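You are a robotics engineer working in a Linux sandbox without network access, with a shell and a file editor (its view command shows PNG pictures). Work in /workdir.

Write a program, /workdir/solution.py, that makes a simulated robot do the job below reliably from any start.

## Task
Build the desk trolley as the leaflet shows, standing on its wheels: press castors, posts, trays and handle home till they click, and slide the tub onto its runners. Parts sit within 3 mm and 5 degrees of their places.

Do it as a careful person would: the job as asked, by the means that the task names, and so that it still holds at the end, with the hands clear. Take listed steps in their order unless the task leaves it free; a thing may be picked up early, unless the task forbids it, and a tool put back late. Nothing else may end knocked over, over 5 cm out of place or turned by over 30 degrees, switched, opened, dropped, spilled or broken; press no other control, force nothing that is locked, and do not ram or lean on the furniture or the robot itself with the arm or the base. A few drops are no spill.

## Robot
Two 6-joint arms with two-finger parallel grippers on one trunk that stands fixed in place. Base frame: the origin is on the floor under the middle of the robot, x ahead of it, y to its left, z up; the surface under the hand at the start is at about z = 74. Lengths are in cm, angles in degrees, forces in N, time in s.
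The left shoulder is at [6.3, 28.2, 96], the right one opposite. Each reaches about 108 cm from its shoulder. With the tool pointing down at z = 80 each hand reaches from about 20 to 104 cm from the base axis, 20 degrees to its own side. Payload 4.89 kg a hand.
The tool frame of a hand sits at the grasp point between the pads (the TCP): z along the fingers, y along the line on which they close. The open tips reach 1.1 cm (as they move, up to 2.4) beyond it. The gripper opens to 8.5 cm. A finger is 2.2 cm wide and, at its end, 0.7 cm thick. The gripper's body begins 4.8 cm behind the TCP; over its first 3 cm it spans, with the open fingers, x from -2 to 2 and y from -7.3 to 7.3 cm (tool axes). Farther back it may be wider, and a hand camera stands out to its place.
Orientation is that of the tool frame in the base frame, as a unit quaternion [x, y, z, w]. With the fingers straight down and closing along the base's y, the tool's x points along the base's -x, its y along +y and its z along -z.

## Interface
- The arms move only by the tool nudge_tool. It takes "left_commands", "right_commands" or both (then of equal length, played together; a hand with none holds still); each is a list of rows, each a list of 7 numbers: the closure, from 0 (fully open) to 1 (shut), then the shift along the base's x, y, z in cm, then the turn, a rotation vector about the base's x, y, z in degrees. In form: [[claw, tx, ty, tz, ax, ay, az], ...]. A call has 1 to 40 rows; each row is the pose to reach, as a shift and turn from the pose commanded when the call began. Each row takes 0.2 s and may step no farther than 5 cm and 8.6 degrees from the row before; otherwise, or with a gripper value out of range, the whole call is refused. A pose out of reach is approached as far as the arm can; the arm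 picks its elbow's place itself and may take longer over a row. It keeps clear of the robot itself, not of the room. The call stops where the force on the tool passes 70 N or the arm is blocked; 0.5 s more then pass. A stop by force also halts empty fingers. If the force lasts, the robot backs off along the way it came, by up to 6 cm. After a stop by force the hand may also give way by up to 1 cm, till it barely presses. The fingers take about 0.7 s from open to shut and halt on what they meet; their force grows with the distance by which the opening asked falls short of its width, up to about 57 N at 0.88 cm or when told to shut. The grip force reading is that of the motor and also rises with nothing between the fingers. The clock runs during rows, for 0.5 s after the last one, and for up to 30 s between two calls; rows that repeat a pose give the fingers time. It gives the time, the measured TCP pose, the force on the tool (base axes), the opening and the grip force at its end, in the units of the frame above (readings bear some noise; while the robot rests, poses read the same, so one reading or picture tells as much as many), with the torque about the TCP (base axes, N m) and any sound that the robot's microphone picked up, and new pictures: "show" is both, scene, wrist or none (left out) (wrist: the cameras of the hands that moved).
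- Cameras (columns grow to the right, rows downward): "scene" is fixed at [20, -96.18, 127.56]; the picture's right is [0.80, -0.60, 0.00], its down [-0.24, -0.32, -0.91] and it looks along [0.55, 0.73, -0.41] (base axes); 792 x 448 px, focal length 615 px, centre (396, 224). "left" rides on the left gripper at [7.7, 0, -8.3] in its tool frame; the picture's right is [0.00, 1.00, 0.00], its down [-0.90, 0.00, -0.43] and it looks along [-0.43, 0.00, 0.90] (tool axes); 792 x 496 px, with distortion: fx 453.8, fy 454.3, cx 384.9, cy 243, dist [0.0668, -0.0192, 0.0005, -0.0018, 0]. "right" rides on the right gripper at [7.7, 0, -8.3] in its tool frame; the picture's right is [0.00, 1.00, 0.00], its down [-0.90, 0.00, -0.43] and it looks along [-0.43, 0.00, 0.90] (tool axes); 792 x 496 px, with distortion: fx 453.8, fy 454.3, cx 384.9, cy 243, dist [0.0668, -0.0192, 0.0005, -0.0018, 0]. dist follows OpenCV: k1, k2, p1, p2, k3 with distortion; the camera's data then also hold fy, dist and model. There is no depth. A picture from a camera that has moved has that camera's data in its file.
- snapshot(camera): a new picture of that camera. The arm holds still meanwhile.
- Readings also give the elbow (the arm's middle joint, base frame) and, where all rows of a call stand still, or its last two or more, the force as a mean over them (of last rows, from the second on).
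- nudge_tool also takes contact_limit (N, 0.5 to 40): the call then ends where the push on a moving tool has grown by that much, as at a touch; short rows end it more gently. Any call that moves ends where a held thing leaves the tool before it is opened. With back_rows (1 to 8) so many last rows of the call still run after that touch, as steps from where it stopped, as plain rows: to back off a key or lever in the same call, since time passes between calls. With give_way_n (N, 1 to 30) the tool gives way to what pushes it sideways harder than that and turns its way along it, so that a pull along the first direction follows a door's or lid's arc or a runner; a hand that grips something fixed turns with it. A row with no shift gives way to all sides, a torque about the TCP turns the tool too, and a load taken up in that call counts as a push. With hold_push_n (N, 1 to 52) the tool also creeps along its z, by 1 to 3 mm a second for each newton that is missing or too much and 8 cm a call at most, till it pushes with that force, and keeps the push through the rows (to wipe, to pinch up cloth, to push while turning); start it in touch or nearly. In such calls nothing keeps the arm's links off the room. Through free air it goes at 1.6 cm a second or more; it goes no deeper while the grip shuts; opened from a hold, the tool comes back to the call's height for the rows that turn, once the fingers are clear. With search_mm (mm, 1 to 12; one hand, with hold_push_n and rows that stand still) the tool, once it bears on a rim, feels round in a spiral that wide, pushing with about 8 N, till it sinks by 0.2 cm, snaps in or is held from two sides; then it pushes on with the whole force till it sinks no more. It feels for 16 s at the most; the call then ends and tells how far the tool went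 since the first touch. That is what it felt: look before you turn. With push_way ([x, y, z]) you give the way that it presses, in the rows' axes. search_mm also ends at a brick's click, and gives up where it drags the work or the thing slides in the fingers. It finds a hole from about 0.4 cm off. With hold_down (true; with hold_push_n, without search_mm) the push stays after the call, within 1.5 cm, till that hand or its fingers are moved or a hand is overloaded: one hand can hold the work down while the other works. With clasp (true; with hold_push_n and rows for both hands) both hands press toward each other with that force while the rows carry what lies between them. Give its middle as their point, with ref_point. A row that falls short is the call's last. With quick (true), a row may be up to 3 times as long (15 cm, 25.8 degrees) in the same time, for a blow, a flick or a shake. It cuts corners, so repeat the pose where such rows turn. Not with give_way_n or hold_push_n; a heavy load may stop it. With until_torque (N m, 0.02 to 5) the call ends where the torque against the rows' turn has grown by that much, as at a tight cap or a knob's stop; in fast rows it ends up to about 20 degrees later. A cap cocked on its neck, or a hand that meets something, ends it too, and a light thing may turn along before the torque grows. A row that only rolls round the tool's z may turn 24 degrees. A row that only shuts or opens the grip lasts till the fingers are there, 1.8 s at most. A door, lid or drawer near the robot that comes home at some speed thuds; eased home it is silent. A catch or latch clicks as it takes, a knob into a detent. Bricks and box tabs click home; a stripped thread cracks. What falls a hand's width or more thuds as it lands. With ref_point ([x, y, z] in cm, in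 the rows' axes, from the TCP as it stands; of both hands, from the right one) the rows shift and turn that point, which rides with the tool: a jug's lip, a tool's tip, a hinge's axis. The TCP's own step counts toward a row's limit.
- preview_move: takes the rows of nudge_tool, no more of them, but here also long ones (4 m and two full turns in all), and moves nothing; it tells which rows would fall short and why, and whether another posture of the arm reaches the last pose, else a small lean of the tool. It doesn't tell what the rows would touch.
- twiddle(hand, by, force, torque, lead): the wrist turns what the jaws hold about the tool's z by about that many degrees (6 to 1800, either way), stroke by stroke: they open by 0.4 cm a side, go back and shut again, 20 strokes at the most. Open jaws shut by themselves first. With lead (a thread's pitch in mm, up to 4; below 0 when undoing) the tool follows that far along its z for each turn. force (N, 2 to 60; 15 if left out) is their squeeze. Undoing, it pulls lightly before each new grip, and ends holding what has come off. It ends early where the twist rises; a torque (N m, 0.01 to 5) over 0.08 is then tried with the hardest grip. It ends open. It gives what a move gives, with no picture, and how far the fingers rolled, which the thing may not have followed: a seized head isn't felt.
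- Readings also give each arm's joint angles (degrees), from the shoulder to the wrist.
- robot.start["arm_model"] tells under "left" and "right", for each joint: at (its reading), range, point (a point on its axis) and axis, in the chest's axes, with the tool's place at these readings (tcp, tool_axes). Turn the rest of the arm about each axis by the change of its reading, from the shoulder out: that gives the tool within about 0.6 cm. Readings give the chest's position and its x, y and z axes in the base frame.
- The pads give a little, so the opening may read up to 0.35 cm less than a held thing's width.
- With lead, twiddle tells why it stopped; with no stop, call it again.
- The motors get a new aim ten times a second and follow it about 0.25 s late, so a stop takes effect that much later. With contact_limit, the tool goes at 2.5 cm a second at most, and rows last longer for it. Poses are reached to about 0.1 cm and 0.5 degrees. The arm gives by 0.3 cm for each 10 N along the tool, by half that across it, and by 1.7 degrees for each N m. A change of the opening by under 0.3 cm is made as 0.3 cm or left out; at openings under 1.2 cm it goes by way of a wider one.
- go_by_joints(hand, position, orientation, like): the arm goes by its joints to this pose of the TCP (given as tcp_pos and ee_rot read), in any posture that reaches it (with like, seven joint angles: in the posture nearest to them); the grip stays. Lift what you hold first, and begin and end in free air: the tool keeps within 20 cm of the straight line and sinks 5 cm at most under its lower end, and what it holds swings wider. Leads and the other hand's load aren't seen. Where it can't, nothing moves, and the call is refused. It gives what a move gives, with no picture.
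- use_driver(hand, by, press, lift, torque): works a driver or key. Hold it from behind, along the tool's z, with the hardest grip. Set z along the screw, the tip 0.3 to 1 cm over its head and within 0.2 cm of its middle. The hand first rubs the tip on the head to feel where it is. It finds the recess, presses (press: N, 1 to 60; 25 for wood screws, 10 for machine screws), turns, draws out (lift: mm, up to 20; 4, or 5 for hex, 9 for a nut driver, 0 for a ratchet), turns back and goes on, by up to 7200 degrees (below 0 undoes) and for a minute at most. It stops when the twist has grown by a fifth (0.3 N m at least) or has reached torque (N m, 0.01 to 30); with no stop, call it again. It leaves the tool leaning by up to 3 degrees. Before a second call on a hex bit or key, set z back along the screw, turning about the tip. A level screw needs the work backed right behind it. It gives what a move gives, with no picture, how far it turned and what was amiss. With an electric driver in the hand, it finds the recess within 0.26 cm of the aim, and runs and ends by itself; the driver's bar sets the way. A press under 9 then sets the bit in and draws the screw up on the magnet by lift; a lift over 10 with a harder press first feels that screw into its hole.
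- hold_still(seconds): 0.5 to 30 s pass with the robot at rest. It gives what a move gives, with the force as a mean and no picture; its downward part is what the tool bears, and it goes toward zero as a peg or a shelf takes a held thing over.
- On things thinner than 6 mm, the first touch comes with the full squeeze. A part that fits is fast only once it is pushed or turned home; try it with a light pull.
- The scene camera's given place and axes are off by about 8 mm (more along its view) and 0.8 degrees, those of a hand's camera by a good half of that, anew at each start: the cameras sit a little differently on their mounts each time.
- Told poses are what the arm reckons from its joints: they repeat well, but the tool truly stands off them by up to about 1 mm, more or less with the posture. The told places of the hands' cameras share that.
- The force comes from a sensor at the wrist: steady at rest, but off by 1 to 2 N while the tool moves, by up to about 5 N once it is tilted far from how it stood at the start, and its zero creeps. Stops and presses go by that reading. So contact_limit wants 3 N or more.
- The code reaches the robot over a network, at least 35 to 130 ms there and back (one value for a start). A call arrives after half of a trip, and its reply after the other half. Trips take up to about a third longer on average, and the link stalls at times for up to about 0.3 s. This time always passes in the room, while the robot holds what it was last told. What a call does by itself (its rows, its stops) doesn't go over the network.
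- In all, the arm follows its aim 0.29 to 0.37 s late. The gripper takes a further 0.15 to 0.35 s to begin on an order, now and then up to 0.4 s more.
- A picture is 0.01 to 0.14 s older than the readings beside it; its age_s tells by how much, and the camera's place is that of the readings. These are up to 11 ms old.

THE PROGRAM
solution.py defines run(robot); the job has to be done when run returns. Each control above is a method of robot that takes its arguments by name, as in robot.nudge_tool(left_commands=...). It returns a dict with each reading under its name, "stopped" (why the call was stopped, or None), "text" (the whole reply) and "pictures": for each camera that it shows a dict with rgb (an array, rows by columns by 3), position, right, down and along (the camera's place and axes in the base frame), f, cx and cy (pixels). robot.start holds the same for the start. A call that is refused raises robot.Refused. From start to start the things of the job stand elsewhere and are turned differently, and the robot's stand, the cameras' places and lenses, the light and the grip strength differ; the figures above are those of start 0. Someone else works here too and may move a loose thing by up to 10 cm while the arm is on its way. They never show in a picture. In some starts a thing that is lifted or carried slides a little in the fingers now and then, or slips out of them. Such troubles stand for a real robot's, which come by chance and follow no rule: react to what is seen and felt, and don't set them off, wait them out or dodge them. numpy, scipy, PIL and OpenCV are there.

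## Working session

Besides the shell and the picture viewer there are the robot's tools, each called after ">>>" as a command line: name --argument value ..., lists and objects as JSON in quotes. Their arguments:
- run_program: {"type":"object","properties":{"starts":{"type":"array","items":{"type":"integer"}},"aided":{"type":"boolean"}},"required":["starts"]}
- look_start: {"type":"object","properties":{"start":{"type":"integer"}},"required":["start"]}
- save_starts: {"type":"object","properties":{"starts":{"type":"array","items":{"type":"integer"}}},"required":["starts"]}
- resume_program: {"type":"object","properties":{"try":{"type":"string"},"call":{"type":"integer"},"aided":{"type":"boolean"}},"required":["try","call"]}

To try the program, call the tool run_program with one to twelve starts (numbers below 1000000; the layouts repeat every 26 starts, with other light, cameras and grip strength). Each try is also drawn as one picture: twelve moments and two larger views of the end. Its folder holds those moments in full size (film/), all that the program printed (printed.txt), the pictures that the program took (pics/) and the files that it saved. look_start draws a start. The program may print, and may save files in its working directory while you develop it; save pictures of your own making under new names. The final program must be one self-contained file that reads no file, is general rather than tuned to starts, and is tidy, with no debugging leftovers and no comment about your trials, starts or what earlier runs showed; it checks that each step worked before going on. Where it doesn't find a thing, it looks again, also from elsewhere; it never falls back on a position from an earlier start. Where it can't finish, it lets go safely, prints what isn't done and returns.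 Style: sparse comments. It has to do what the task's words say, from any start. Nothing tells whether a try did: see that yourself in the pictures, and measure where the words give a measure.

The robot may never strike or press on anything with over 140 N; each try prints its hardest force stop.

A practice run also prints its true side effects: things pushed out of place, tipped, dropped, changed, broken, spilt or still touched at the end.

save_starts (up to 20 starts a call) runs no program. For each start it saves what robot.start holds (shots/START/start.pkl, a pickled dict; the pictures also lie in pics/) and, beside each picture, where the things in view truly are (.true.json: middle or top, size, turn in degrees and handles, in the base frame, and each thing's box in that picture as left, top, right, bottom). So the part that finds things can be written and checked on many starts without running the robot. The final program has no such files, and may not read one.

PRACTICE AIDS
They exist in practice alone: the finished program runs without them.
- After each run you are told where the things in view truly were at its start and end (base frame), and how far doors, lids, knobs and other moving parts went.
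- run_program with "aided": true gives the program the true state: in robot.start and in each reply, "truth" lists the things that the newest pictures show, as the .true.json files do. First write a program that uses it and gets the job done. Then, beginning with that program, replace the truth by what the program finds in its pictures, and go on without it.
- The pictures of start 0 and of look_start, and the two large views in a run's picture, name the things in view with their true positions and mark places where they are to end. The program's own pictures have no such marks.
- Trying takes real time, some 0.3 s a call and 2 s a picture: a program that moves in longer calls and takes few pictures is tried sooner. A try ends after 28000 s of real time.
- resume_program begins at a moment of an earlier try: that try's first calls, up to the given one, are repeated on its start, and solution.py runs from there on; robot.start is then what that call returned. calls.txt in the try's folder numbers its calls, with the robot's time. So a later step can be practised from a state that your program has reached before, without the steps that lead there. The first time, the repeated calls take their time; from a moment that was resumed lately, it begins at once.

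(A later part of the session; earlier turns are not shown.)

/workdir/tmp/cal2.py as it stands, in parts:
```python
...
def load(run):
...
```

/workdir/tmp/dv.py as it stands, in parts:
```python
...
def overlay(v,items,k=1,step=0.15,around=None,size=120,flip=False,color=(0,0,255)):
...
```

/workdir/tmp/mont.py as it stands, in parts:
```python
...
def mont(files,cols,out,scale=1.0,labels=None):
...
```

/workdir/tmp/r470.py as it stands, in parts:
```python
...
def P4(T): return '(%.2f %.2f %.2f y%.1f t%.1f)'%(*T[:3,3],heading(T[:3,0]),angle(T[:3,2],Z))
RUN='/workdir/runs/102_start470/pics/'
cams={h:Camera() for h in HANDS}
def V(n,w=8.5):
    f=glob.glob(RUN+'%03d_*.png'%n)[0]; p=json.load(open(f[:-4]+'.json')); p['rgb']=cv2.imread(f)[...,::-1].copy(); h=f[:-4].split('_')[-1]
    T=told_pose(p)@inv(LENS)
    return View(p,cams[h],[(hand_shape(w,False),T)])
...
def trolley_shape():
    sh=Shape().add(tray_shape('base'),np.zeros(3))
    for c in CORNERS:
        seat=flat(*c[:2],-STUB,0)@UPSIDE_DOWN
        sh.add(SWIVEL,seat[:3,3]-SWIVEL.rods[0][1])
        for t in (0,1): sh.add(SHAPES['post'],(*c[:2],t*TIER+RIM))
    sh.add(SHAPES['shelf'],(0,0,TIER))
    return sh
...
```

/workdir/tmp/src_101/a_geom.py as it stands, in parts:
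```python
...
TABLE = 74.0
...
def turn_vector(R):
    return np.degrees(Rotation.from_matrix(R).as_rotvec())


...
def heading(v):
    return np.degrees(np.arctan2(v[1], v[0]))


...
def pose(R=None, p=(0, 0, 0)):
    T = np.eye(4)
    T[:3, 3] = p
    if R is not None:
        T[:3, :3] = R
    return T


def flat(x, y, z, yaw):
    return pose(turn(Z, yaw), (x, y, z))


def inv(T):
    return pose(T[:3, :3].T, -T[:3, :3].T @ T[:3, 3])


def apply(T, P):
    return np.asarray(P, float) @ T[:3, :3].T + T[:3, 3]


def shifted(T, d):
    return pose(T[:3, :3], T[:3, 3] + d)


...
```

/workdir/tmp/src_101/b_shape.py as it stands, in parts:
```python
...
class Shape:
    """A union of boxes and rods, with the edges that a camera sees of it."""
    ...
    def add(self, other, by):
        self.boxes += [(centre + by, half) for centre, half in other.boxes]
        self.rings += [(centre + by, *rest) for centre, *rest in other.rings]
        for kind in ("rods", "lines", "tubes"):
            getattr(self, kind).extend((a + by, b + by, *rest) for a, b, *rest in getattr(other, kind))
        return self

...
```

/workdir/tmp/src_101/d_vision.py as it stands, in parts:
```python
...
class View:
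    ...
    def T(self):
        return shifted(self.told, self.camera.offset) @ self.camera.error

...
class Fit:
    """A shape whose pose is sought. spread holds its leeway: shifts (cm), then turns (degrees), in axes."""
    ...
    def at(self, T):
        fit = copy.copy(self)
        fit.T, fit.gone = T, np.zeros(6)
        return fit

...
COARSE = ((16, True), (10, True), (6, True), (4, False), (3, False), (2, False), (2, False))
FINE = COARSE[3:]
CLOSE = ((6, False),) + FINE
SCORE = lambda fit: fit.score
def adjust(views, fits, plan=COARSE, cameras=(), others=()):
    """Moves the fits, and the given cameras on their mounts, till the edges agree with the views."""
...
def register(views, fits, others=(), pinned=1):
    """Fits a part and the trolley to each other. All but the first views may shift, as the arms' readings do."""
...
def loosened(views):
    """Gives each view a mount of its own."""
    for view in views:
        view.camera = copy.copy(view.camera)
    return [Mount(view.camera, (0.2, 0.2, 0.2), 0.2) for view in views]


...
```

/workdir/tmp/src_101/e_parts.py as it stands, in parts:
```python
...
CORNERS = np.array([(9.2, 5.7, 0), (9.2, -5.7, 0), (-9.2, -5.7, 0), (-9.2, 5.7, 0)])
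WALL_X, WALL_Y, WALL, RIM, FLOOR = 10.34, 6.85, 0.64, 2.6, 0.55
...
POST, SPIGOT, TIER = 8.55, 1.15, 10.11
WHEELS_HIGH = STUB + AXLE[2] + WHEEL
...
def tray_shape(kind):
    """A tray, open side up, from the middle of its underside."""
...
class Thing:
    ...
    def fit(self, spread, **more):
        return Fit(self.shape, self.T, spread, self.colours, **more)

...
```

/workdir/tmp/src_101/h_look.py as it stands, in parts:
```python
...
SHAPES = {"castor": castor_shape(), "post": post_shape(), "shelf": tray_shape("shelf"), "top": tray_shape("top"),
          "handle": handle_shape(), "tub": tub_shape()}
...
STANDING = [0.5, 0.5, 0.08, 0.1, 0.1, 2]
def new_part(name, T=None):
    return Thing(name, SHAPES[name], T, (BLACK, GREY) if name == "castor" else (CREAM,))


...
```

View /workdir/tmp/a.png

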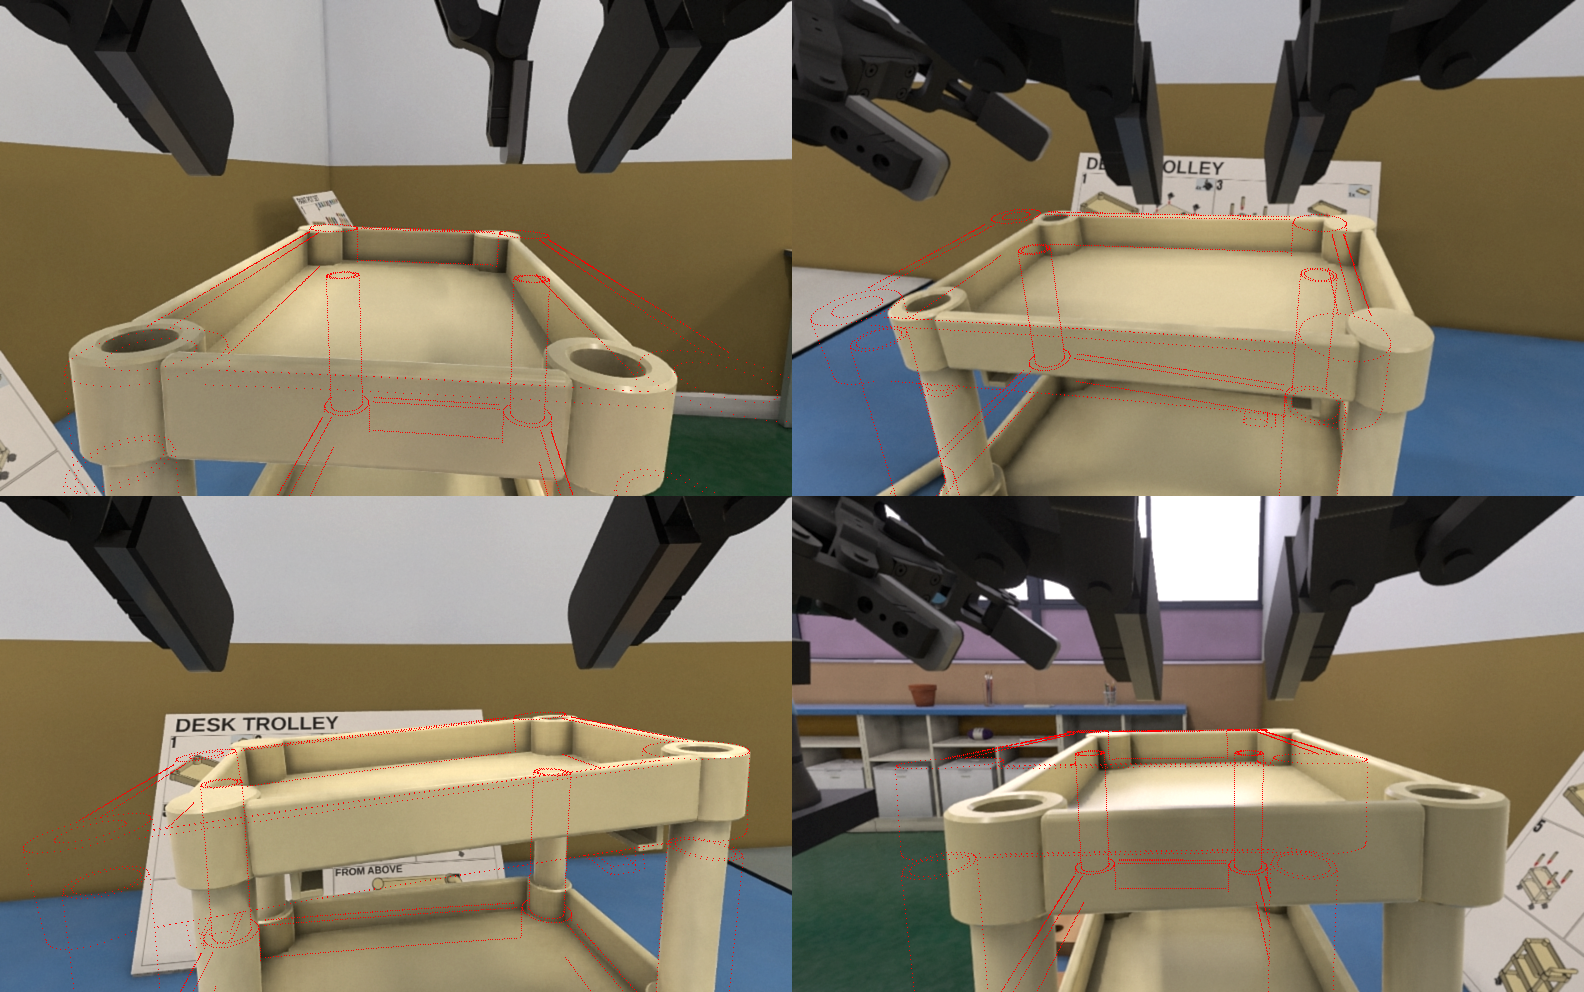

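```bash
cd /workdir/tmp && cat > r470b.py <<'E'
from r470 import *
for h,d in pickle.load(open('c470.pkl','rb')).items(): cams[h].__dict__.update(d)
sh=trolley_shape()
views=[V(n,w) for n,w in ((1058,3),(1060,3),(1062,3),(1104,0),(1106,0),(1108,0))]
for vs in (views[:3],views[3:]):
    best=[]
    for x in (82,84,86,88):
        for y in (-23,-21,-19):
            for yaw in (80,90,100,110):
                tr=Thing('base',sh,flat(x,y,TABLE+WHEELS_HIGH,yaw))
                best.append(adjust(vs,[tr.fit([2,2,0.5,3,3,8])],((30,True),(22,True))+COARSE))
    best.sort(key=lambda f:-f.score)
    print([(P4(f.T),round(f.score,2),turn_vector(f.T[:3,:3]@flat(0,0,0,heading(f.T[:3,0]))[:3,:3].T)) for f in best[:2]])
f=best[0]
mont([overlay(v,[(f.shape,f.T)],1,0.15,flip=True) for v in views[3:]+[V(1172)]],2,'/workdir/tmp/a.png',1)
E
time python3 r470b.py
```

```text
[('(84.75 -21.97 79.19 y91.1 t0.1)', np.float64(0.69), array([0.034, 0.09 , 0.   ])), ('(84.75 -21.97 79.19 y91.1 t0.1)', np.float64(0.69), array([0.034, 0.11 , 0.   ]))]
[('(85.28 -22.61 79.18 y91.7 t0.0)', np.float64(0.72), array([0.038, 0.031, 0.   ])), ('(85.28 -22.61 79.18 y91.7 t0.1)', np.float64(0.72), array([0.039, 0.032, 0.   ]))]
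real	0m25.270s
user	0m24.483s
sys	0m0.126s
```

```bash
cd /workdir/tmp && cat > r470c.py <<'E'
from r470 import *
for h,d in pickle.load(open('c470.pkl','rb')).items(): cams[h].__dict__.update(d)
sh=trolley_shape()
ims=[]
import os
print(sorted(os.listdir(RUN),key=lambda s:int(s.split('_')[0]))[0])
for a,b in ((1166,1168),):
  for x,y in ((85.28,-22.61),(85.8,-23.2),(86.3,-23.7)):
    tr=Thing('base',sh,flat(x,y,TABLE+WHEELS_HIGH,91.7))
    top=new_part('top',flat(x,y,TABLE+WHEELS_HIGH+2*TIER+0.2,-88.3))
    views=[V(a,3),V(b,3)]
    fits=register(views,[top.fit([0.3,0.3,0.3,4,4,2]),tr.fit(STANDING)])
    print(a,[(P4(f.T),round(f.score,2)) for f in fits],np.linalg.norm(apply(fits[0].T,CORNERS)-apply(fits[1].T@flat(0,0,2*TIER,180),CORNERS),axis=1))
    ims+=[overlay(v,[(f.shape,f.T) for f in fits],1,0.15,flip=True) for v in views]
mont(ims[:4],2,'/workdir/tmp/a.png',1)
E
time python3 r470c.py
```

```text
000_scene.png
1166 [('(85.52 -22.89 99.93 y-88.3 t2.8)', np.float64(0.58)), ('(85.55 -22.82 79.16 y92.0 t0.1)', np.float64(0.84))] [1.086 0.651 0.051 0.48 ]
1166 [('(85.53 -22.86 99.94 y-88.3 t2.7)', np.float64(0.54)), ('(85.55 -22.79 79.16 y92.2 t0.0)', np.float64(0.82))] [1.057 0.653 0.097 0.48 ]
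1166 [('(85.89 -23.51 99.77 y-89.4 t3.3)', np.float64(0.45)), ('(85.54 -22.77 79.17 y92.1 t0.1)', np.float64(0.6))] [1.317 0.816 0.863 1.06 ]
real	0m4.427s
user	0m5.116s
sys	0m0.086s
```

View /workdir/tmp/a.png

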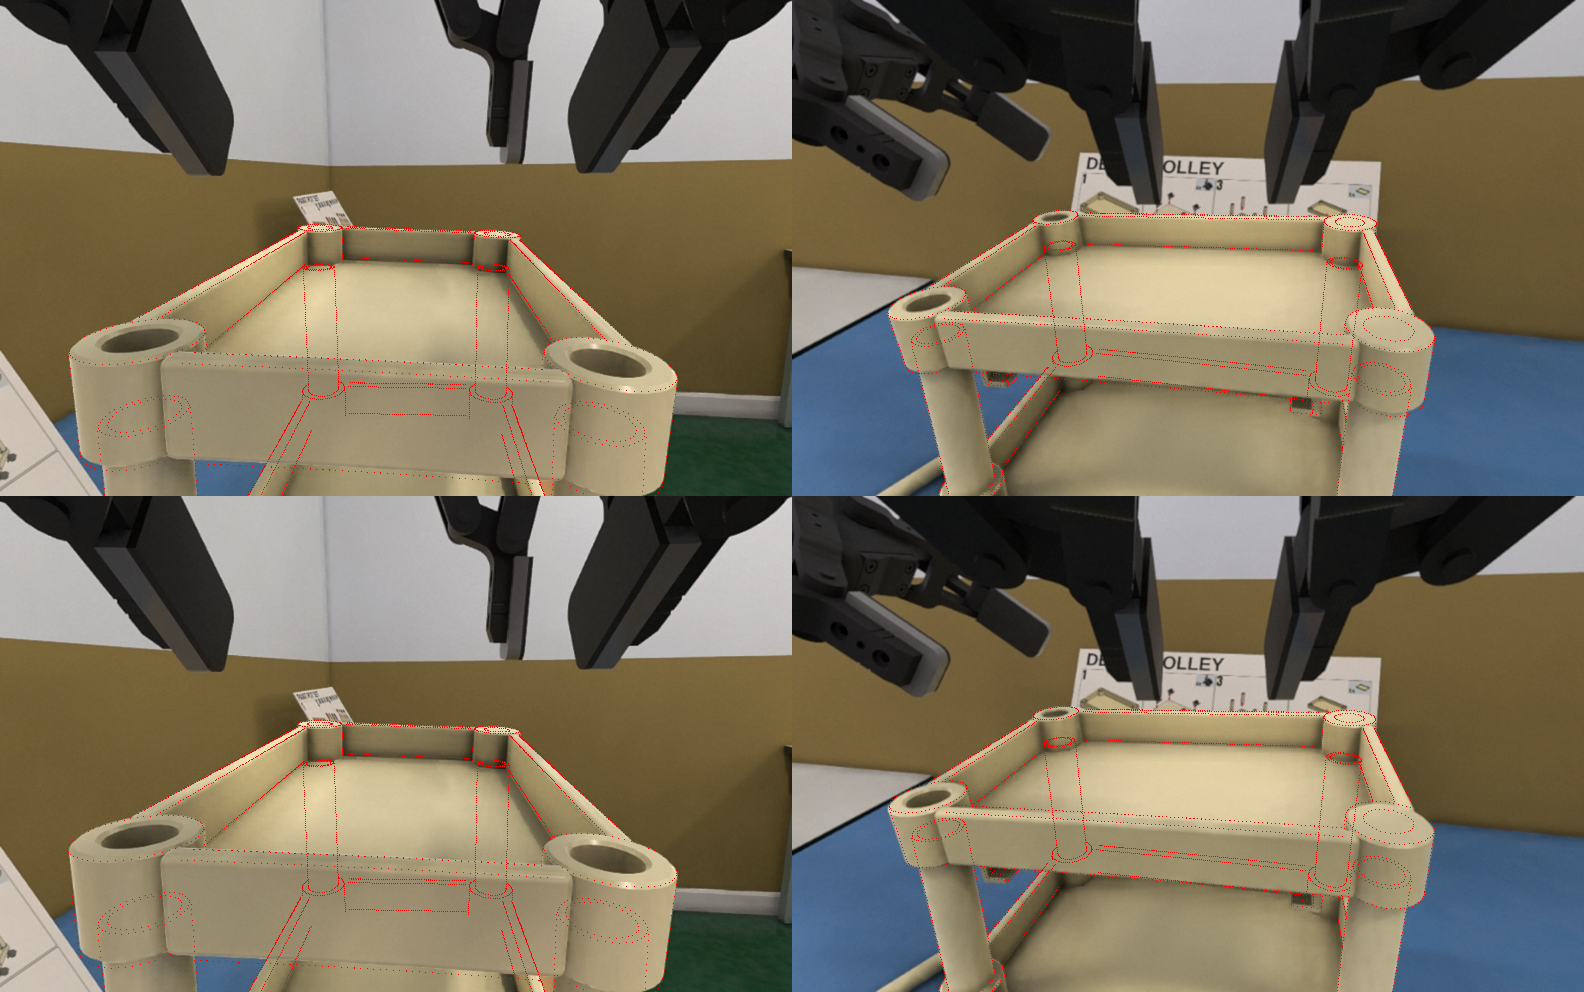

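```bash
cd /workdir/tmp && ls ../runs/102_start470/pics | grep png | sort -n | awk -F_ '$1>1040' | sed 's/_right.png/r/; s/_left.png/l/' | tr '\n' ' '; cat > r470d.py <<'E'
from r470 import *
for h,d in pickle.load(open('c470.pkl','rb')).items(): cams[h].__dict__.update(d)
sh=trolley_shape()
bare=Shape().add(tray_shape('base'),np.zeros(3))
for c in CORNERS:
    bare.add(SHAPES['post'],(*c[:2],RIM))
bare.add(SHAPES['shelf'],(0,0,TIER))
T=flat(84.75,-21.97,TABLE+WHEELS_HIGH,91)
seats=[pose(None,c+(TIER+RIM)*Z) for c in CORNERS]
for ns in eval(sys.argv[1]):
    views=[V(n,1) for n in ns]
    tr=Thing('base',sh,T)
    T=max([adjust(views,[tr.fit([2,2,0.08,0.1,0.1,8]).at(shifted(T,(dx,dy,0)))],((22,True),)+COARSE) for dx,dy in ((0,0),(1.5,0),(-1.5,0),(0,1.5),(0,-1.5))],key=SCORE).T
    below=Fit(bare,T,STANDING)
    posts=[Fit(SHAPES['post'],T@seat,[0.03,0.03,0.05,2,2,0.01]) for seat in seats]
    adjust(views,[below,*posts],((8,False),)+CLOSE+FINE,loosened(views[1:]))
    print(ns,P4(below.T),round(below.score,2),*[(T[:3,:3]@apply(inv(below.T@s)@p.T,POST*Z)-POST*Z).round(2) for s,p in zip(seats,posts)],[round(float(p.score),2) for p in posts])
print([(T[:3,:3]@c).round(0) for c in CORNERS])
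E
python3 r470d.py "[(1058,1060,1062),(1082,1084,1086),(1104,1106,1108),(1224,1226,1228),(1248,1250,1252),(1270,1272,1274)]"
```

```text
1042r 1058r 1060r 1062r 1065r 1082r 1084r 1086r 1088r 1104r 1106r 1108r 1110r 1127r 1130r 1132r 1135r 1147r 1149l 1152l 1166l 1168r 1172r 1175r 1177r 1179r 1181r 1183r 1188l 1190l 1192l 1194l 1196l 1198l 1200r 1203r 1205r 1208r 1224r 1226r 1228r 1232r 1248r 1250r 1252r 1254r 1270r 1272r 1274r 1276r 1292r 1294r 1297r 1300r 1312r 1314l 1316l 1327l 1329r 1335r 1337r 1339r 1341r 1343r 1345r 1348l 1350l 1352l 1354l 1356l 1358l 1360r 1363r 1366r 1369r 1386r 1388r 1390r 1393r 1409r 1411r 1413r 1415r 1431r 1433r 1436r 1438r 1455r 1457r 1459r 1462r 1474r 1476l 1478l 1499r 1501l 1503l 1515l 1517r 1522r 1524r 1526r 1528r 1530r 1532r 1535l 1537l 1539l 1541l 1543l 1545l 1547r 1550r 1552r 1556r 1573r 1575r 1577r 1580r 1597r 1599r 1601r 1603r 1619r 1621r 1623r 1625r 1642r 1644r 1646r 1649r 1661r 1663l 1666l 1680l 1682r 1686r 1688r 1690r 1692r 1694r 1696r 1699l 1701l 1703l 1705l 1707l 1709l 1711r 1714r 1716r 1719r 1735r 1737r 1739r 1742r 1759r 1761r 1764r 1766r 1783r 1785r 1787r 1789r 1806r 1808r 1810r 1813r 1825r 1827l 1829l 1842l 1844r 1848r 1850r 1852r 1854r 1856r 1858r 1862l 1864l 1866l 1868l 1870l 1872l 1874r 1877r 1879r 1882r 1899r 1901r 1903r 1906r 1923r 1925r 1927r 1929r 1946r 1948r 1950r 1952r 1968r 1970r 1972r 1975r 1985r 1987l 1989l 2008r 2010l 2012l 2027l 2029r 2032r 2048l 2050l 2052l 2055l 2067l 2070r 2073r 2087r 2089l 2091l 2103l 2105r 2108l 2112l 2115l 2117r 2136r 2139r 2141r 2144r 2159r 2161l 2163l 2167r 2169l 2171l 2173l 2188r 2190r 2192r 2194r 2198r 2202r 2206l 2208l 2210l 2212l 2214l 2216l 2219r 2235r 2239r 2241r 2243r 2245r 2257r 2259l 2261l 2265r 2268l 2273l 2276l 2277r 2287r 2289l 2291l 2295r 2297l 2303l 2306l 2307r 2325r 2327r 2337r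 2339r (1058, 1060, 1062) (84.76 -21.99 79.17 y91.1 t0.1) 0.7 [-0.05 -0.02  0.03] [0.02 0.02 0.03] [-0.21  0.33  0.05] [-0.01  0.02  0.04] [0.79, 0.76, 0.7, 0.72]
(1082, 1084, 1086) (85.06 -22.34 79.16 y91.4 t0.0) 0.77 [-0.    0.02  0.02] [0.04 0.01 0.03] [-0.28  0.32  0.04] [0.   0.02 0.04] [0.76, 0.77, 0.79, 0.7]
(1104, 1106, 1108) (85.28 -22.62 79.15 y91.7 t0.1) 0.77 [-0.02  0.01  0.02] [0.02 0.02 0.02] [-0.33  0.18  0.05] [-0.    0.01  0.05] [0.75, 0.75, 0.76, 0.71]
(1224, 1226, 1228) (85.51 -22.78 79.17 y91.9 t0.1) 0.71 [-0.01 -0.01  0.02] [-0.01 -0.02  0.01] [-0.17  0.24  0.04] [-0.04  0.02  0.04] [0.79, 0.76, 0.69, 0.74]
(1248, 1250, 1252) (85.79 -23.08 79.14 y92.1 t0.1) 0.76 [-0.    0.01  0.02] [0.   0.   0.01] [-0.12  0.25  0.02] [-0.    0.02  0.03] [0.77, 0.76, 0.64, 0.73]
(1270, 1272, 1274) (86.07 -23.37 79.15 y92.3 t0.1) 0.77 [-0.    0.02  0.02] [0.04 0.02 0.02] [-0.29  0.2   0.03] [-0.    0.02  0.03] [0.76, 0.74, 0.78, 0.73]
[array([-6.,  9.,  0.]), array([5., 9., 0.]), array([ 6., -9., -0.]), array([-5., -9., -0.])]
```

```bash
cd /workdir && sed -n 1,260p src/i_grasp.py
```

```text
# ---------------------------------------------------------------- taking hold

class Grasp:
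    """A tool pose in a part's axes. A castor held by its wheel swings, so it has other such poses later."""

    def __init__(self, T, width, opening, cost=0.0, later=None):
        self.T, self.width, self.opening, self.cost = T, width, opening, cost
        self.swings, self.later = bool(later), later or [(0.0, T)]
        self.back = 6.0

    def run_up(self, T):
        return [backed(T, share * self.back) for share in (0, 0.25, 0.5, 1)]


def grasp_of(arm):
    """The grasp in which the arm has its load now."""
    return Grasp(inv(arm.hold), arm.grasp.width, arm.grasp.opening)


def jaws(point, closing, lean, depth, way=-Z):
    """The tool pose that has the point between its pads, depth beyond the TCP."""
    R = frame(way, closing) @ turn(Y, -lean)
    return pose(R, point - depth * R[:, 2])


def fan(point, closing, leans, depths, width, opening, cost=0.0, way=-Z, fussy=1 / 60):
    """Grasps that share a closing line; the first lean and depth are the best."""
    return [Grasp(jaws(point, side * closing, lean, depth, way), width, opening,
                  cost + fussy * abs(lean - leans[0]) + 0.4 * abs(depth - depths[0]))
            for side in (1, -1) for lean in leans for depth in depths]


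def castor_grasps():
    grasps = []
    for side, depth, opening in itertools.product((Y, -Y), (1.3, 1.8, 2.3), (4.2, 3.4)):
        later = [(abs(lean - 25) / 80, jaws(AXLE, side, lean, depth)) for lean in (25, 10, 40, -10, -25)]
        grasps += [Grasp(jaws(AXLE, side, lean, depth), WHEEL_WIDTH, opening, 0.6 * depth - 0.4 * opening + 0.9, later)
                   for lean in range(0, 360, 12)]
    grasps += [Grasp(swung(grasp.T, turn(grasp.T[:3, 0], tilt), AXLE), WHEEL_WIDTH, 4.2, grasp.cost + 2, grasp.later)
               for grasp in grasps if grasp.opening > 4 for tilt in (-12, 12)]
    leans = [side * lean for lean in range(35, 126, 10) for side in (1, -1)]
    grasps += fan(AXLE + 0.05 * X, X, leans, (1.2, 1.7, 2.2), 3.1, 4.6, 1.0, fussy=0)
    for z, spin in itertools.product((0, -0.5), (0, 65, 90, 115)):
        grasps += fan(z * Z, turn(Z, spin) @ Y, leans, (1.6, 1.9), 1.45, 2.4, 1.5, fussy=0)
    return grasps


def post_grasps():
    """By the upper end, for pressing it in."""
    return [grasp for spin in range(0, 180, 15) for below, cost in ((1.2, 0), (2.6, 0.5))
            for grasp in fan((POST - below) * Z, turn(Z, spin) @ Y, (30, 20, 40, 50, 58), (0, 0.8, 1.6, 2.3),
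                             2.0, 3.6, cost)]


def cross_grasps():
    """Across a post that lies with its x axis down, for taking it out of a tight spot."""
    return [Grasp(jaws(z * Z, k * turn(Z, spin) @ Y, k * (90 + lean), 1.6 + abs(lean) / 62), 2.0, opening,
                  2.4 - opening / 2 + abs(z - 4) / 8)
            for k, spin, opening in itertools.product((1, -1), (0, 10, -10, 22, -22), (3.4, 2.7))
            for z in (4, 2.3, 5.8, 0.9, 7.4, -0.2, 8.6) for lean in (0, 20, -20, 40, -40, 55)
            if -0.3 < z - lean / 50 < 8.7]


def wall_grasps(point, closing, cost=0.0):
    return fan(np.array(point), closing, (10, -5, 25, -20, 35, -35, 45), (1.7, 2.1, 2.5), WALL, 3.0, cost,
               fussy=1 / 120)


def tray_grasps():
    long = [((x, k * (WALL_Y - WALL / 2), 1.4), Y, abs(x) / 15) for k in (1, -1) for x in (-5, -2.5, 0, 2.5, 5)]
    short = [((k * (WALL_X - WALL / 2), y, 1.4), X, 1.0) for k in (1, -1) for y in (-1.5, 0, 1.5)]
    return [grasp for spot in long + short for grasp in wall_grasps(*spot)]


def bar_grasps(rolls, leans, places, depths):
    return [grasp for roll in rolls for y in places
            for grasp in fan(BAR + y * Y, turn(Y, roll) @ X, leans, depths, 1.58, 3.4, abs(y) / 8,
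                             turn(Y, roll) @ -Z, 1 / 120)]


def leg_grasps():
    """By one leg of the handle, which leaves its bar to the other hand."""
    collar, bend = LEG[0] - 0.6 * Z, (LEG[1] + LEG[2]) / 2
    spots = [(bend, 1.6, 0)] + [(collar, 2.02, spin) for spin in (0, 30, -30, 60, -60)]
    return [grasp for side in (np.eye(3), MIRROR) for spot, width, spin in spots
            for grasp in fan(spot @ side, turn(Z, spin) @ Y, range(0, 360, 15), (1.0, 1.4, 1.7, 2.1), width, 3.4,
                             2 - width + abs(spin) / 30, fussy=0)]


def base_grasps(places=(0, 2, -2), leans=(0, 6, -6, 12, -12, 24, -24), ends=()):
    """Over the floor and the rim of a long side or of an end, from beside it."""
    spots = [((x, k * (WALL_Y - 1.5), RIM / 2), -k * Y, abs(x) / 5) for k in (1, -1) for x in places]
    spots += [((k * (WALL_X - 1.5), y, RIM / 2), -k * X, 1.0) for k in (1, -1) for y in ends]
    grasps = [grasp for point, way, cost in spots
              for grasp in fan(np.array(point), Z, leans, (1.2, 1.7), 2.55, 4.6, cost, way)]
    for grasp in grasps:
        grasp.back = 3.6
    return grasps


def stand_off(lean):
    """How far from a surface the middle of the leaning fingertips keeps, so that their corner is clear of it."""
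    return 0.7 + 1.1 * abs(np.sin(np.radians(lean)))


def touches(point, width, way=-Z):
    """The fingertips a little above a point, ready to press it."""
    return [Grasp(jaws(point - stand_off(lean) * way, turn(Z, spin) @ Y, lean, fingertip(width), way),
                  width, width, abs(lean) / 25) for spin in range(0, 360, 15) for lean in (0, 8, 16, 25)]


def rubs(post, way):
    """The fingertips a little above a lying post, ready to slide or roll it that way."""
    along, side = post.T[:3, 2], np.cross(Z, way)
    leans = (0, 15, -15, 30, -30, 45, -45) if abs(way @ along) > 0.5 else (0,)
    return [Grasp(inv(post.T) @ jaws(post.middle + by * along + 0.2 * way + (1 + stand_off(lean)) * Z,
                                     k * side, lean, fingertip(0.6)), 0.6, 0.6, abs(lean) / 30 + abs(by) / 4)
            for k in (1, -1) for lean in leans for by in (0, 1.5, -1.5, 3, -2.5)]


def nudges(way):
    """Tool poses with the open fingertips at the tub's wall, to push it that way."""
    for lean, side in itertools.product(np.radians((40, 50, 30)), (-X, X)):
        cos, sin = np.cos(lean), np.sin(lean)
        yield jaws(1.4 * Z - TUB_WALL * way - 1.1 * (cos * way + sin * Z), side * way[1], 0, fingertip(4.5),
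                   sin * way - cos * Z)


POST_GRASPS = post_grasps()
GRASPS = {"castor": castor_grasps(), "post": POST_GRASPS + cross_grasps(), "shelf": tray_grasps(), "top": tray_grasps(),
          "handle": leg_grasps(),
          "base": base_grasps((0, 2, -2, 4, -4), (0, 12, -12, 24, -24, 36, -36, 48, -48), (0, 1.5, -1.5)),
          "tub": [grasp for k in (1, -1) for x in (0, 2, -2)
                  for grasp in wall_grasps((x, k * 5.9, 2.4), Y, abs(x) / 6)]}


def slant(poses):
    """A cost for tools that don't point down."""
    return (np.degrees(np.arccos(np.clip(-poses[:, 2, 2], -1, 1))) / 60) ** 2


Plan = collections.namedtuple("Plan", "cost arm grasp hold goal", defaults=[None] * 4)


class Handler(Looker):
    """Takes things up and puts them down. With whim, it doesn't stick to the easiest grasp."""

    whim = 0.0

    def choose(self, thing, grasps, goals=None, arms=None, extra=(), skip=(), held=False, suits=None):
        """The easiest free grasp with which the thing can be set into one of the goals, given as (cost, pose)."""
        known = {}

        def tightness(arm, grasp, T, placing):
            key = arm, grasp.opening, placing, (T.round(3) + 0.0).tobytes()
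            if key not in known:
                things = self.around(arm, [self.other(arm), thing, *skip]) + list(extra)
                poses = grasp.run_up(T)
                room = self.clearance(arm, poses[:1], things, grasp.opening, 1.0)[0]
                if room > 0:
                    lifts = [shifted(T, up * Z) for up in (1.5, 4)]
                    room = self.clearance(arm, poses + lifts, things, grasp.opening, 1.0).min()
                if room > 0 and not placing:
                    room = min(room, self.clearance(arm, poses, [thing], grasp.opening, 1.0).min())
                known[key] = np.inf if room < 0.17 else 2 * max(0.6 - room, 0)
            return known[key]

        picks = thing.T @ np.array([grasp.T for grasp in grasps])
        options = []
        for arm in arms or self.arms:
            first = np.array([grasp.cost for grasp in grasps]) + (0 if held else arm.strain(picks) + slant(picks))
            whim = self.whim * self.random.random(len(grasps))
            options += [(cost + whim[k], arm, k) for k, cost in enumerate(first) if cost < 5]
        best = Plan(np.inf)
        for cost, arm, k in sorted(options, key=lambda option: option[0]):
            if cost >= best.cost:
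                break
            grasp, ends = grasps[k], [(0.0, grasps[k].T, None)]
            if goals:
                ends = [(a + b, hold, j) for a, hold in grasp.later for j, (b, _) in enumerate(goals)]
                tools = np.array([goals[j][1] @ hold for _, hold, j in ends])
                more = np.array([end[0] for end in ends]) + arm.strain(tools) + slant(tools)
                ends = [(more[n], *ends[n][1:]) for n in np.argsort(more) if cost + more[n] < best.cost]
            if ends and not held:
                cost += tightness(arm, grasp, picks[k], False)
            if suits and cost < best.cost and not suits(arm, picks[k]):
                continue
            for more, hold, j in ends:
                if cost + more >= best.cost:
                    break
                total = cost + more + (tightness(arm, grasp, goals[j][1] @ hold, True) if goals else 0)
                if total < best.cost:
                    best = Plan(total, arm, grasp, hold, j)
        return best if best.arm else None

    def approach(self, arm, thing, grasp, spread):
        """Brings the open fingers round the thing, after a last look at it."""
        self.spread(arm, grasp.opening)
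        self.make_way(arm, [backed(thing.T @ grasp.T, by) for by in (-3, 0, 3)])
        self.travel(arm, backed(thing.T @ grasp.T, grasp.back))
        if not confirm([self.look(arm)], thing, spread, bodies(self.things, thing)):
            raise Trouble(f"the {thing.name} is not where it was")
        other = self.other(arm)
        if other.load is thing:
            other.hold = inv(other.T) @ thing.T
        T = thing.T @ grasp.T
        if self.clearance(arm, grasp.run_up(T), width=grasp.opening, care=1).min() < 0:
            raise Trouble(f"there is no room for the fingers at the {thing.name}")
        if self.settle(arm, backed(T, min(4, grasp.back))):
            self.slide(arm, T, 0.8, 6)
        if apart(arm.T, T)[0] > 0.3:
            self.slide(arm, backed(T, grasp.back))
            raise Trouble(f"the fingers didn't get to the {thing.name}")

    def seize(self, arm, thing, grasp, spread):
        self.approach(arm, thing, grasp, spread)
        self.close(arm, thing, grasp)

    def close(self, arm, thing, grasp):
        arm.grasp = grasp
        self.spread(arm, 0)
        if abs(arm.width - grasp.width) > 0.2 + 0.06 * grasp.width:
            self.let_go(arm)
            raise Trouble(f"the fingers missed the {thing.name}")

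    def take(self, arm, thing, grasp):
        may_tilt = thing.name == "castor" or self.other(arm).load
        self.seize(arm, thing, grasp, [0.3, 0.3, 0.1, 1, 1, 3] if may_tilt else [0.4, 0.4, 0.08, 0.3, 0.3, 2])
        arm.load, arm.hold, arm.held_width = thing, inv(arm.T) @ thing.T, arm.width
        arm.lay = np.eye(3) if thing.name in LARGE else thing.T[:3, :3]

    def pick(self, arm, thing, grasp):
        self.take(arm, thing, grasp)
        self.shift(arm, 4 * Z, 1.5)

    def let_go(self, arm):
        grasp, arm.grasp, arm.load = arm.grasp, None, None
        self.spread(arm, grasp.opening)
        far = next((by for by in (6, 5, 4) if self.clearance(arm, [backed(arm.aim, by)], [])[0] > 0), 3.5)
        ways = [backed(arm.aim, far), shifted(arm.aim, 6 * Z), shifted(backed(arm.aim, 4), 4 * Z)]
        rooms = [self.clearance(arm, course(arm.side, arm.aim, T, 1.0), width=arm.gap).min() for T in ways]
        self.slide(arm, ways[int(np.argmax(np.array(rooms) + (0.2, 0, 0)))], 2.0)

    def set_down(self, arm, T):
        """Lowers the load to that pose, or till it touches, and lets go."""
        goal = T @ inv(arm.hold)
        self.travel(arm, shifted(goal, 3.5 * Z))
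        self.slide(arm, shifted(goal, -0.3 * Z), 0.35, 5)
        self.relax(arm)
        arm.load.T, arm.load = T, None
        self.spread(arm, arm.width + 0.4)
        self.let_go(arm)

    def elbow_room(self, things):
        """For each cell of the plan: how far it is from the things and from the table's edges."""
        free = (open_table(self.table, self.leaflet) & (PLAN[..., 0] > self.table.edge + 2)).astype(np.uint8)
        free = cv2.dilate(free, np.ones((1, 11), np.uint8))
        for thing in things:
            cv2.fillConvexPoly(free, cv2.convexHull(cells(thing.corners())[:, ::-1].copy()), 0)
        return CELL * cv2.distanceTransform(free, cv2.DIST_L2, 5)
```

```bash
cd /workdir && sed -n 260,375p src/i_grasp.py; grep -n "== step 15" -A14 runs/098_start444/log.txt | cut -c1-250; for d in runs/09[89]_* runs/08[06]_*; do echo $d $(grep -c bear_on $d/log.txt) $(grep 'leaning_posts' $d/log.txt | sed -E 's/.*\] ([0-9]) base.*/\1/' | tr '\n' ' '); done
```

```text
        return CELL * cv2.distanceTransform(free, cv2.DIST_L2, 5)

    def spots_for(self, arm, avoid):
        """Free places for the load on the table, the easiest first. A post lies or stands, the rest lies as before."""
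        thing, lays = arm.load, [(0.0, arm.lay)]
        if thing.name == "post":
            lays = [(0.0, frame(X, Y) @ frame(Z, np.cross(Z, arm.hold[2, :3])).T), (1.5, np.eye(3))]
        if thing.name == "handle":
            lays.append((1.5, thing.T[:3, :3]))
        room = self.elbow_room([other for other in self.things[2:] if other is not thing] + list(avoid))
        spots, balls = PLAN[::4, ::4][room[::4, ::4] > 2], filling(thing.shape, 0.8)
        poses, costs = [], []
        for (first, lay), yaw in itertools.product(lays, range(-165, 181, 15)):
            R = turn(Z, yaw) @ lay
            T = np.tile(resting(thing.shape, pose(R, -R @ np.mean(thing.bounds, 0))), (len(spots), 1, 1))
            under = apply(T[0], balls[:, :3])[:, :2] + spots[:, None]
            gap = (room[tuple(np.moveaxis(cells(under), 2, 0))] - balls[:, 3]).min(1)
            T[:, :2, 3] += spots
            tools = T @ inv(arm.hold)
            cost = first + arm.strain(tools) + slant(tools) + np.linalg.norm(spots - thing.middle[:2], axis=1) / 40
            cost += apart(tools[0], arm.T)[1] / 300 + np.maximum(4.5 - gap, 0) ** 2 / 5
            cost += self.whim * self.random.random()
            poses += list(T[gap > 0.8])
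            costs += list(cost[gap > 0.8])
        return distinct((poses[k] for k in np.argsort(costs)[:np.isfinite(costs).sum()]), 60, 6, 20)

    def put_aside(self, arm, avoid=(), serves=None):
        """Lays the load on a free spot of the table; if it can, on one that serves."""
        thing, spots = arm.load, self.spots_for(arm, avoid)
        grasp = grasp_of(arm)
        for rise in (0.4, 1.6):
            free = [T for T in spots if self.choose(thing, [grasp], [(0.0, shifted(T, rise * Z))], [arm], held=True)]
            if free:
                return self.set_down(arm, next(filter(serves or np.any, free), free[0]))
        raise Trouble(f"there is no free spot for the {thing.name}")

    def hand_over(self, giver, grasps, goals=None):
        """Passes the load to the other hand, in a grasp that serves one of the goals."""
        taker, thing = self.other(giver), giver.load
        giving, balls = Thing("hand", hand_shape(3.4), inv(giver.hold)), filling(hand_shape(3.4), 0.3)
        fits = lambda grasp: min((giving.distance(apply(T, balls[:, :3]), 3) - balls[:, 3]).min()
                                 for T in grasp.run_up(grasp.T))
        plans = [self.choose(thing, [grasp], goals, [taker], held=True)
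                 for grasp in grasps if grasp.cost < 0.4 and fits(grasp) > 1]
        places = np.tile(np.eye(4), (20000, 1, 1))
        places[:, :3, :3] = Rotation.random(len(places), self.random).as_matrix()
        places[:, :3, 3] = self.random.uniform((self.table.edge + 10, -45, 84), (self.table.edge + 22, 30, 112),
                                               (len(places), 3))
        gives = places @ inv(giver.hold)
        first = giver.strain(gives) + slant(gives) + (places[:, 2, 3] - TABLE) / 20
        rest, free = self.around(giver, [taker, thing]), first < 4
        for by in (0, 6):
            free[free] = self.clearance(giver, gives[free] @ pose(None, -by * Z), rest) > 2.5
        places, gives, first = places[free], gives[free], first[free]
        options = []
        for plan in filter(None, plans):
            takes = places @ plan.grasp.T
            cost = first + plan.cost + taker.strain(takes) + slant(takes)
            options += [(cost[k], k, plan) for k in np.argsort(cost)[:150] if np.isfinite(cost[k])]
        for _, k, plan in sorted(options, key=lambda option: option[0])[:1500]:
            give, take = giver.grasp.run_up(gives[k]), plan.grasp.run_up(places[k] @ plan.grasp.T)
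            if (self.clearance(taker, take, rest, 3.4).min() > 2.5
                    and self.clearance(taker, take, giver.things(give[0], 3.4), 3.4).min() > 0.8
                    and self.clearance(giver, give, taker.things(take[0], 3.4), 3.4).min() > 0.8
                    and self.route(giver, gives[k], rest)[0]):
                break
        else:
            raise Trouble(f"there is no room to pass the {thing.name} on")
        self.travel(giver, gives[k])
        self.measure(giver)
        self.take(taker, thing, plan.grasp)
        taker.lay = giver.lay
        self.let_go(giver)
        return plan

    def seen_hold(self, arm):
        """How the load sits in the hand, by that hand's camera alone: enough to follow a change."""
        thing = arm.load
        fit = thing.fit([0.15, 0.03, 0.15, 1.5, 1.5, 0.3], axes=arm.T[:3, :3], pivot=apply(inv(arm.hold), 1.2 * Z))
        return inv(arm.T) @ adjust([self.look(arm)], [fit], CLOSE, others=bodies(self.things, thing)).T

    def measure(self, arm, spots=(), helps=1):
        """Finds afresh how the load sits in the hand and, with spots on it to watch, where the trolley stands."""
        helper, thing = self.other(arm), arm.load
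        P = apply(thing.T, thing.core[::1 + len(thing.core) // 12])
        P = np.vstack([P, *itertools.islice(itertools.cycle(spots), len(P) // 2)])
        self.pause()
        views = [self.look(arm)]
        if helps == 1:
            views.append(self.watch(helper, P, thing, [views[0].eye]))
        for _ in range(helps if helps > 1 else 0):
            views.append(self.watch(helper, P, thing, [view.eye for view in views[1:]], (64, 75, 84)))
        swings = arm.grasp.swings
        if swings:
            thing.T = thing.T @ about_axle(arm.swing)
        pivot = AXLE if swings else apply(inv(arm.hold), 1.2 * Z)
        fit = thing.fit([0.3, 0.06, 0.3, 2.5, 8 if swings else 4, 1.5], axes=arm.T[:3, :3], pivot=pivot)
        found = lambda by: refit(views, fit.at(swung(thing.T, turn(arm.T[:3, 1], by), apply(thing.T, pivot))),
                                 bodies(self.things, thing))
        fits = [found(0)]
        if fits[0].score < 0.55 and thing.name != "castor":  # it may have swung far between the pads
            best = max((found(by) for by in (-60, -40, -20, 20, 40, 60)), key=SCORE)
            if best.score > fits[0].score + 0.1:
                fits, fit = [best], fit.at(best.T)
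        if len(spots):
            self.trolley.T = self.levelled(self.trolley.T)
            others = bodies([other for other in self.things if other is not thing], self.trolley)
            fits = register(views, [fit, self.trolley.fit(STANDING)], others)
        if min(fit.score for fit in fits) < TRUSTED:
            raise Trouble(f"the {thing.name} or the trolley is not where it was")
        for body, fit in zip((thing, self.trolley), fits):
            body.T = fit.T
        if swings:
            arm.swing = np.degrees(np.arctan2(-thing.T[2, 0], thing.T[2, 2]))
            thing.T = thing.T @ about_axle(-arm.swing)
        arm.hold = inv(arm.T) @ thing.T
158:[593 p96 69s] == step 15 wall 907
159-[593 p96 69s] mount_tray top 2
160-[600 p99 71s]    leaning_posts -> [-0.07 -0.09  0.02] [-0.01 -0.03  0.04] [ 0.01 -0.02  0.02] [-0.18 -0.18  0.03] 1 base(83.89 -22.46 79.11 y-89.0 t0.0) pics [96, 97, 98] scores [0.76, 0.8, 0.71, 0.76, 0.72]
161-[607 p100 72s]    approach -> right base(83.93 -22.44 79.14 y-89.1 t0.1) G(w0.0 o0.0 c0.64) tool (88.71 -13.05 103.62 y-163.8 t164.3) pics [99] scores [0.7]
162-[610 p100 72s]    bear_on -> (88.69 -13.03 102.86 y-163.8 t164.0) [-0.1  0.3  5.6]
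163-[616 p100 72s]    bear_on -> (88.85 -13.25 102.81 y-163.8 t163.5) [ 0.2  0.2 24.3]
164-[616 p100 72s]    relax (88.85 -13.25 102.81 y-163.8 t163.5) [ 0.2  0.2 24.3] False
165-[624 p103 73s]    leaning_posts -> [-0.09 -0.1   0.05] [-0.02 -0.02  0.03] [-0.02 -0.02  0.03] [-0.03 -0.24  0.02] 1 base(84.05 -22.48 79.12 y-89.3 t0.1) pics [100, 101, 102] scores [0.78, 0.78, 0.77, 0.71, 0.8]
166-[630 p104 75s]    approach -> right base(84.11 -22.45 79.07 y-89.0 t0.1) G(w0.0 o0.0 c0.64) tool (88.91 -13.58 103.60 y-134.2 t163.8) pics [103] scores [0.73]
167-[633 p104 75s]    bear_on -> (88.93 -13.58 102.81 y-134.1 t163.7) [1.3 0.3 6.4]
168-[638 p104 75s]    bear_on -> (89.16 -13.63 102.76 y-134.1 t163.2) [ 0.8  0.5 22.1]
169-[638 p104 75s]    relax (89.16 -13.63 102.76 y-134.1 t163.2) [ 0.8  0.5 22.1] False
170-[646 p107 76s]    leaning_posts -> [-0.09 -0.08  0.05] [-0.02 -0.03  0.04] [-0.03 -0.01  0.02] [ 0.07 -0.17  0.01] 1 base(84.16 -22.39 79.13 y-89.6 t0.0) pics [104, 105, 106] scores [0.78, 0.77, 0.74, 0.72, 0.8]
171-[652 p108 78s]    approach -> right base(84.14 -22.40 79.15 y-89.7 t0.1) G(w0.0 o0.0 c0.64) tool (89.13 -13.59 103.66 y-149.7 t164.3) pics [107] scores [0.77]
172-[655 p108 78s]    bear_on -> (89.11 -13.59 102.80 y-149.6 t164.1) [0.8 0.7 5.2]
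runs/098_start442 7 1 0 1 1 0
runs/098_start443 3 0 1 0
runs/098_start444 7 0 1 1 1
runs/098_start445 3 0 1 0
runs/098_start446 1 0 0
runs/098_start447 3 1 0 0
runs/098_start448 4 0 1 0
runs/098_start449 6 0 2 0
runs/098_start450 2 0 0
runs/098_start451 3 1 0 0
runs/098_start452 8 1 0 2 0 0
runs/098_start453 1 0 0
runs/099_start454 1 0 0
runs/099_start455 1 0 0
runs/099_start456 8 0 1 1 1
runs/099_start457 1 0 0
runs/099_start458 1 0 0
runs/099_start459 3 0 1 0
runs/099_start460 3 0 1 0
runs/099_start461 1 0 0
runs/099_start462 3 1 0 0
runs/099_start463 15 1 0 2 2 2
runs/099_start464 1 0 0
runs/099_start465 7 0 1 1 1
runs/080_start398 2 0
runs/080_start399 0
runs/080_start400 2 0 0
runs/080_start401 1 0 0
runs/080_start402 1 0 0
runs/080_start403 3 0 1 0 0
runs/080_start404 6 2 0 0
runs/080_start405 6 2 0 0
runs/080_start406 5 1 0 1 0
runs/080_start407 3 0 1 0
runs/080_start408 5 1 0 1 0
runs/080_start409 7 2 0 1 0
runs/086_start430 2 0 0
runs/086_start431 3 1 0 0
runs/086_start432 4 1 0 0
runs/086_start433 3 0 1 0
runs/086_start434 1 0 0
runs/086_start435 1 0 0
runs/086_start436 1 0 0 0
runs/086_start437 1 0 0
runs/086_start438 1
runs/086_start439 3 1 0 0
runs/086_start440 5 1 0 1 0
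runs/086_start441 7 1 1 1 0 0
```

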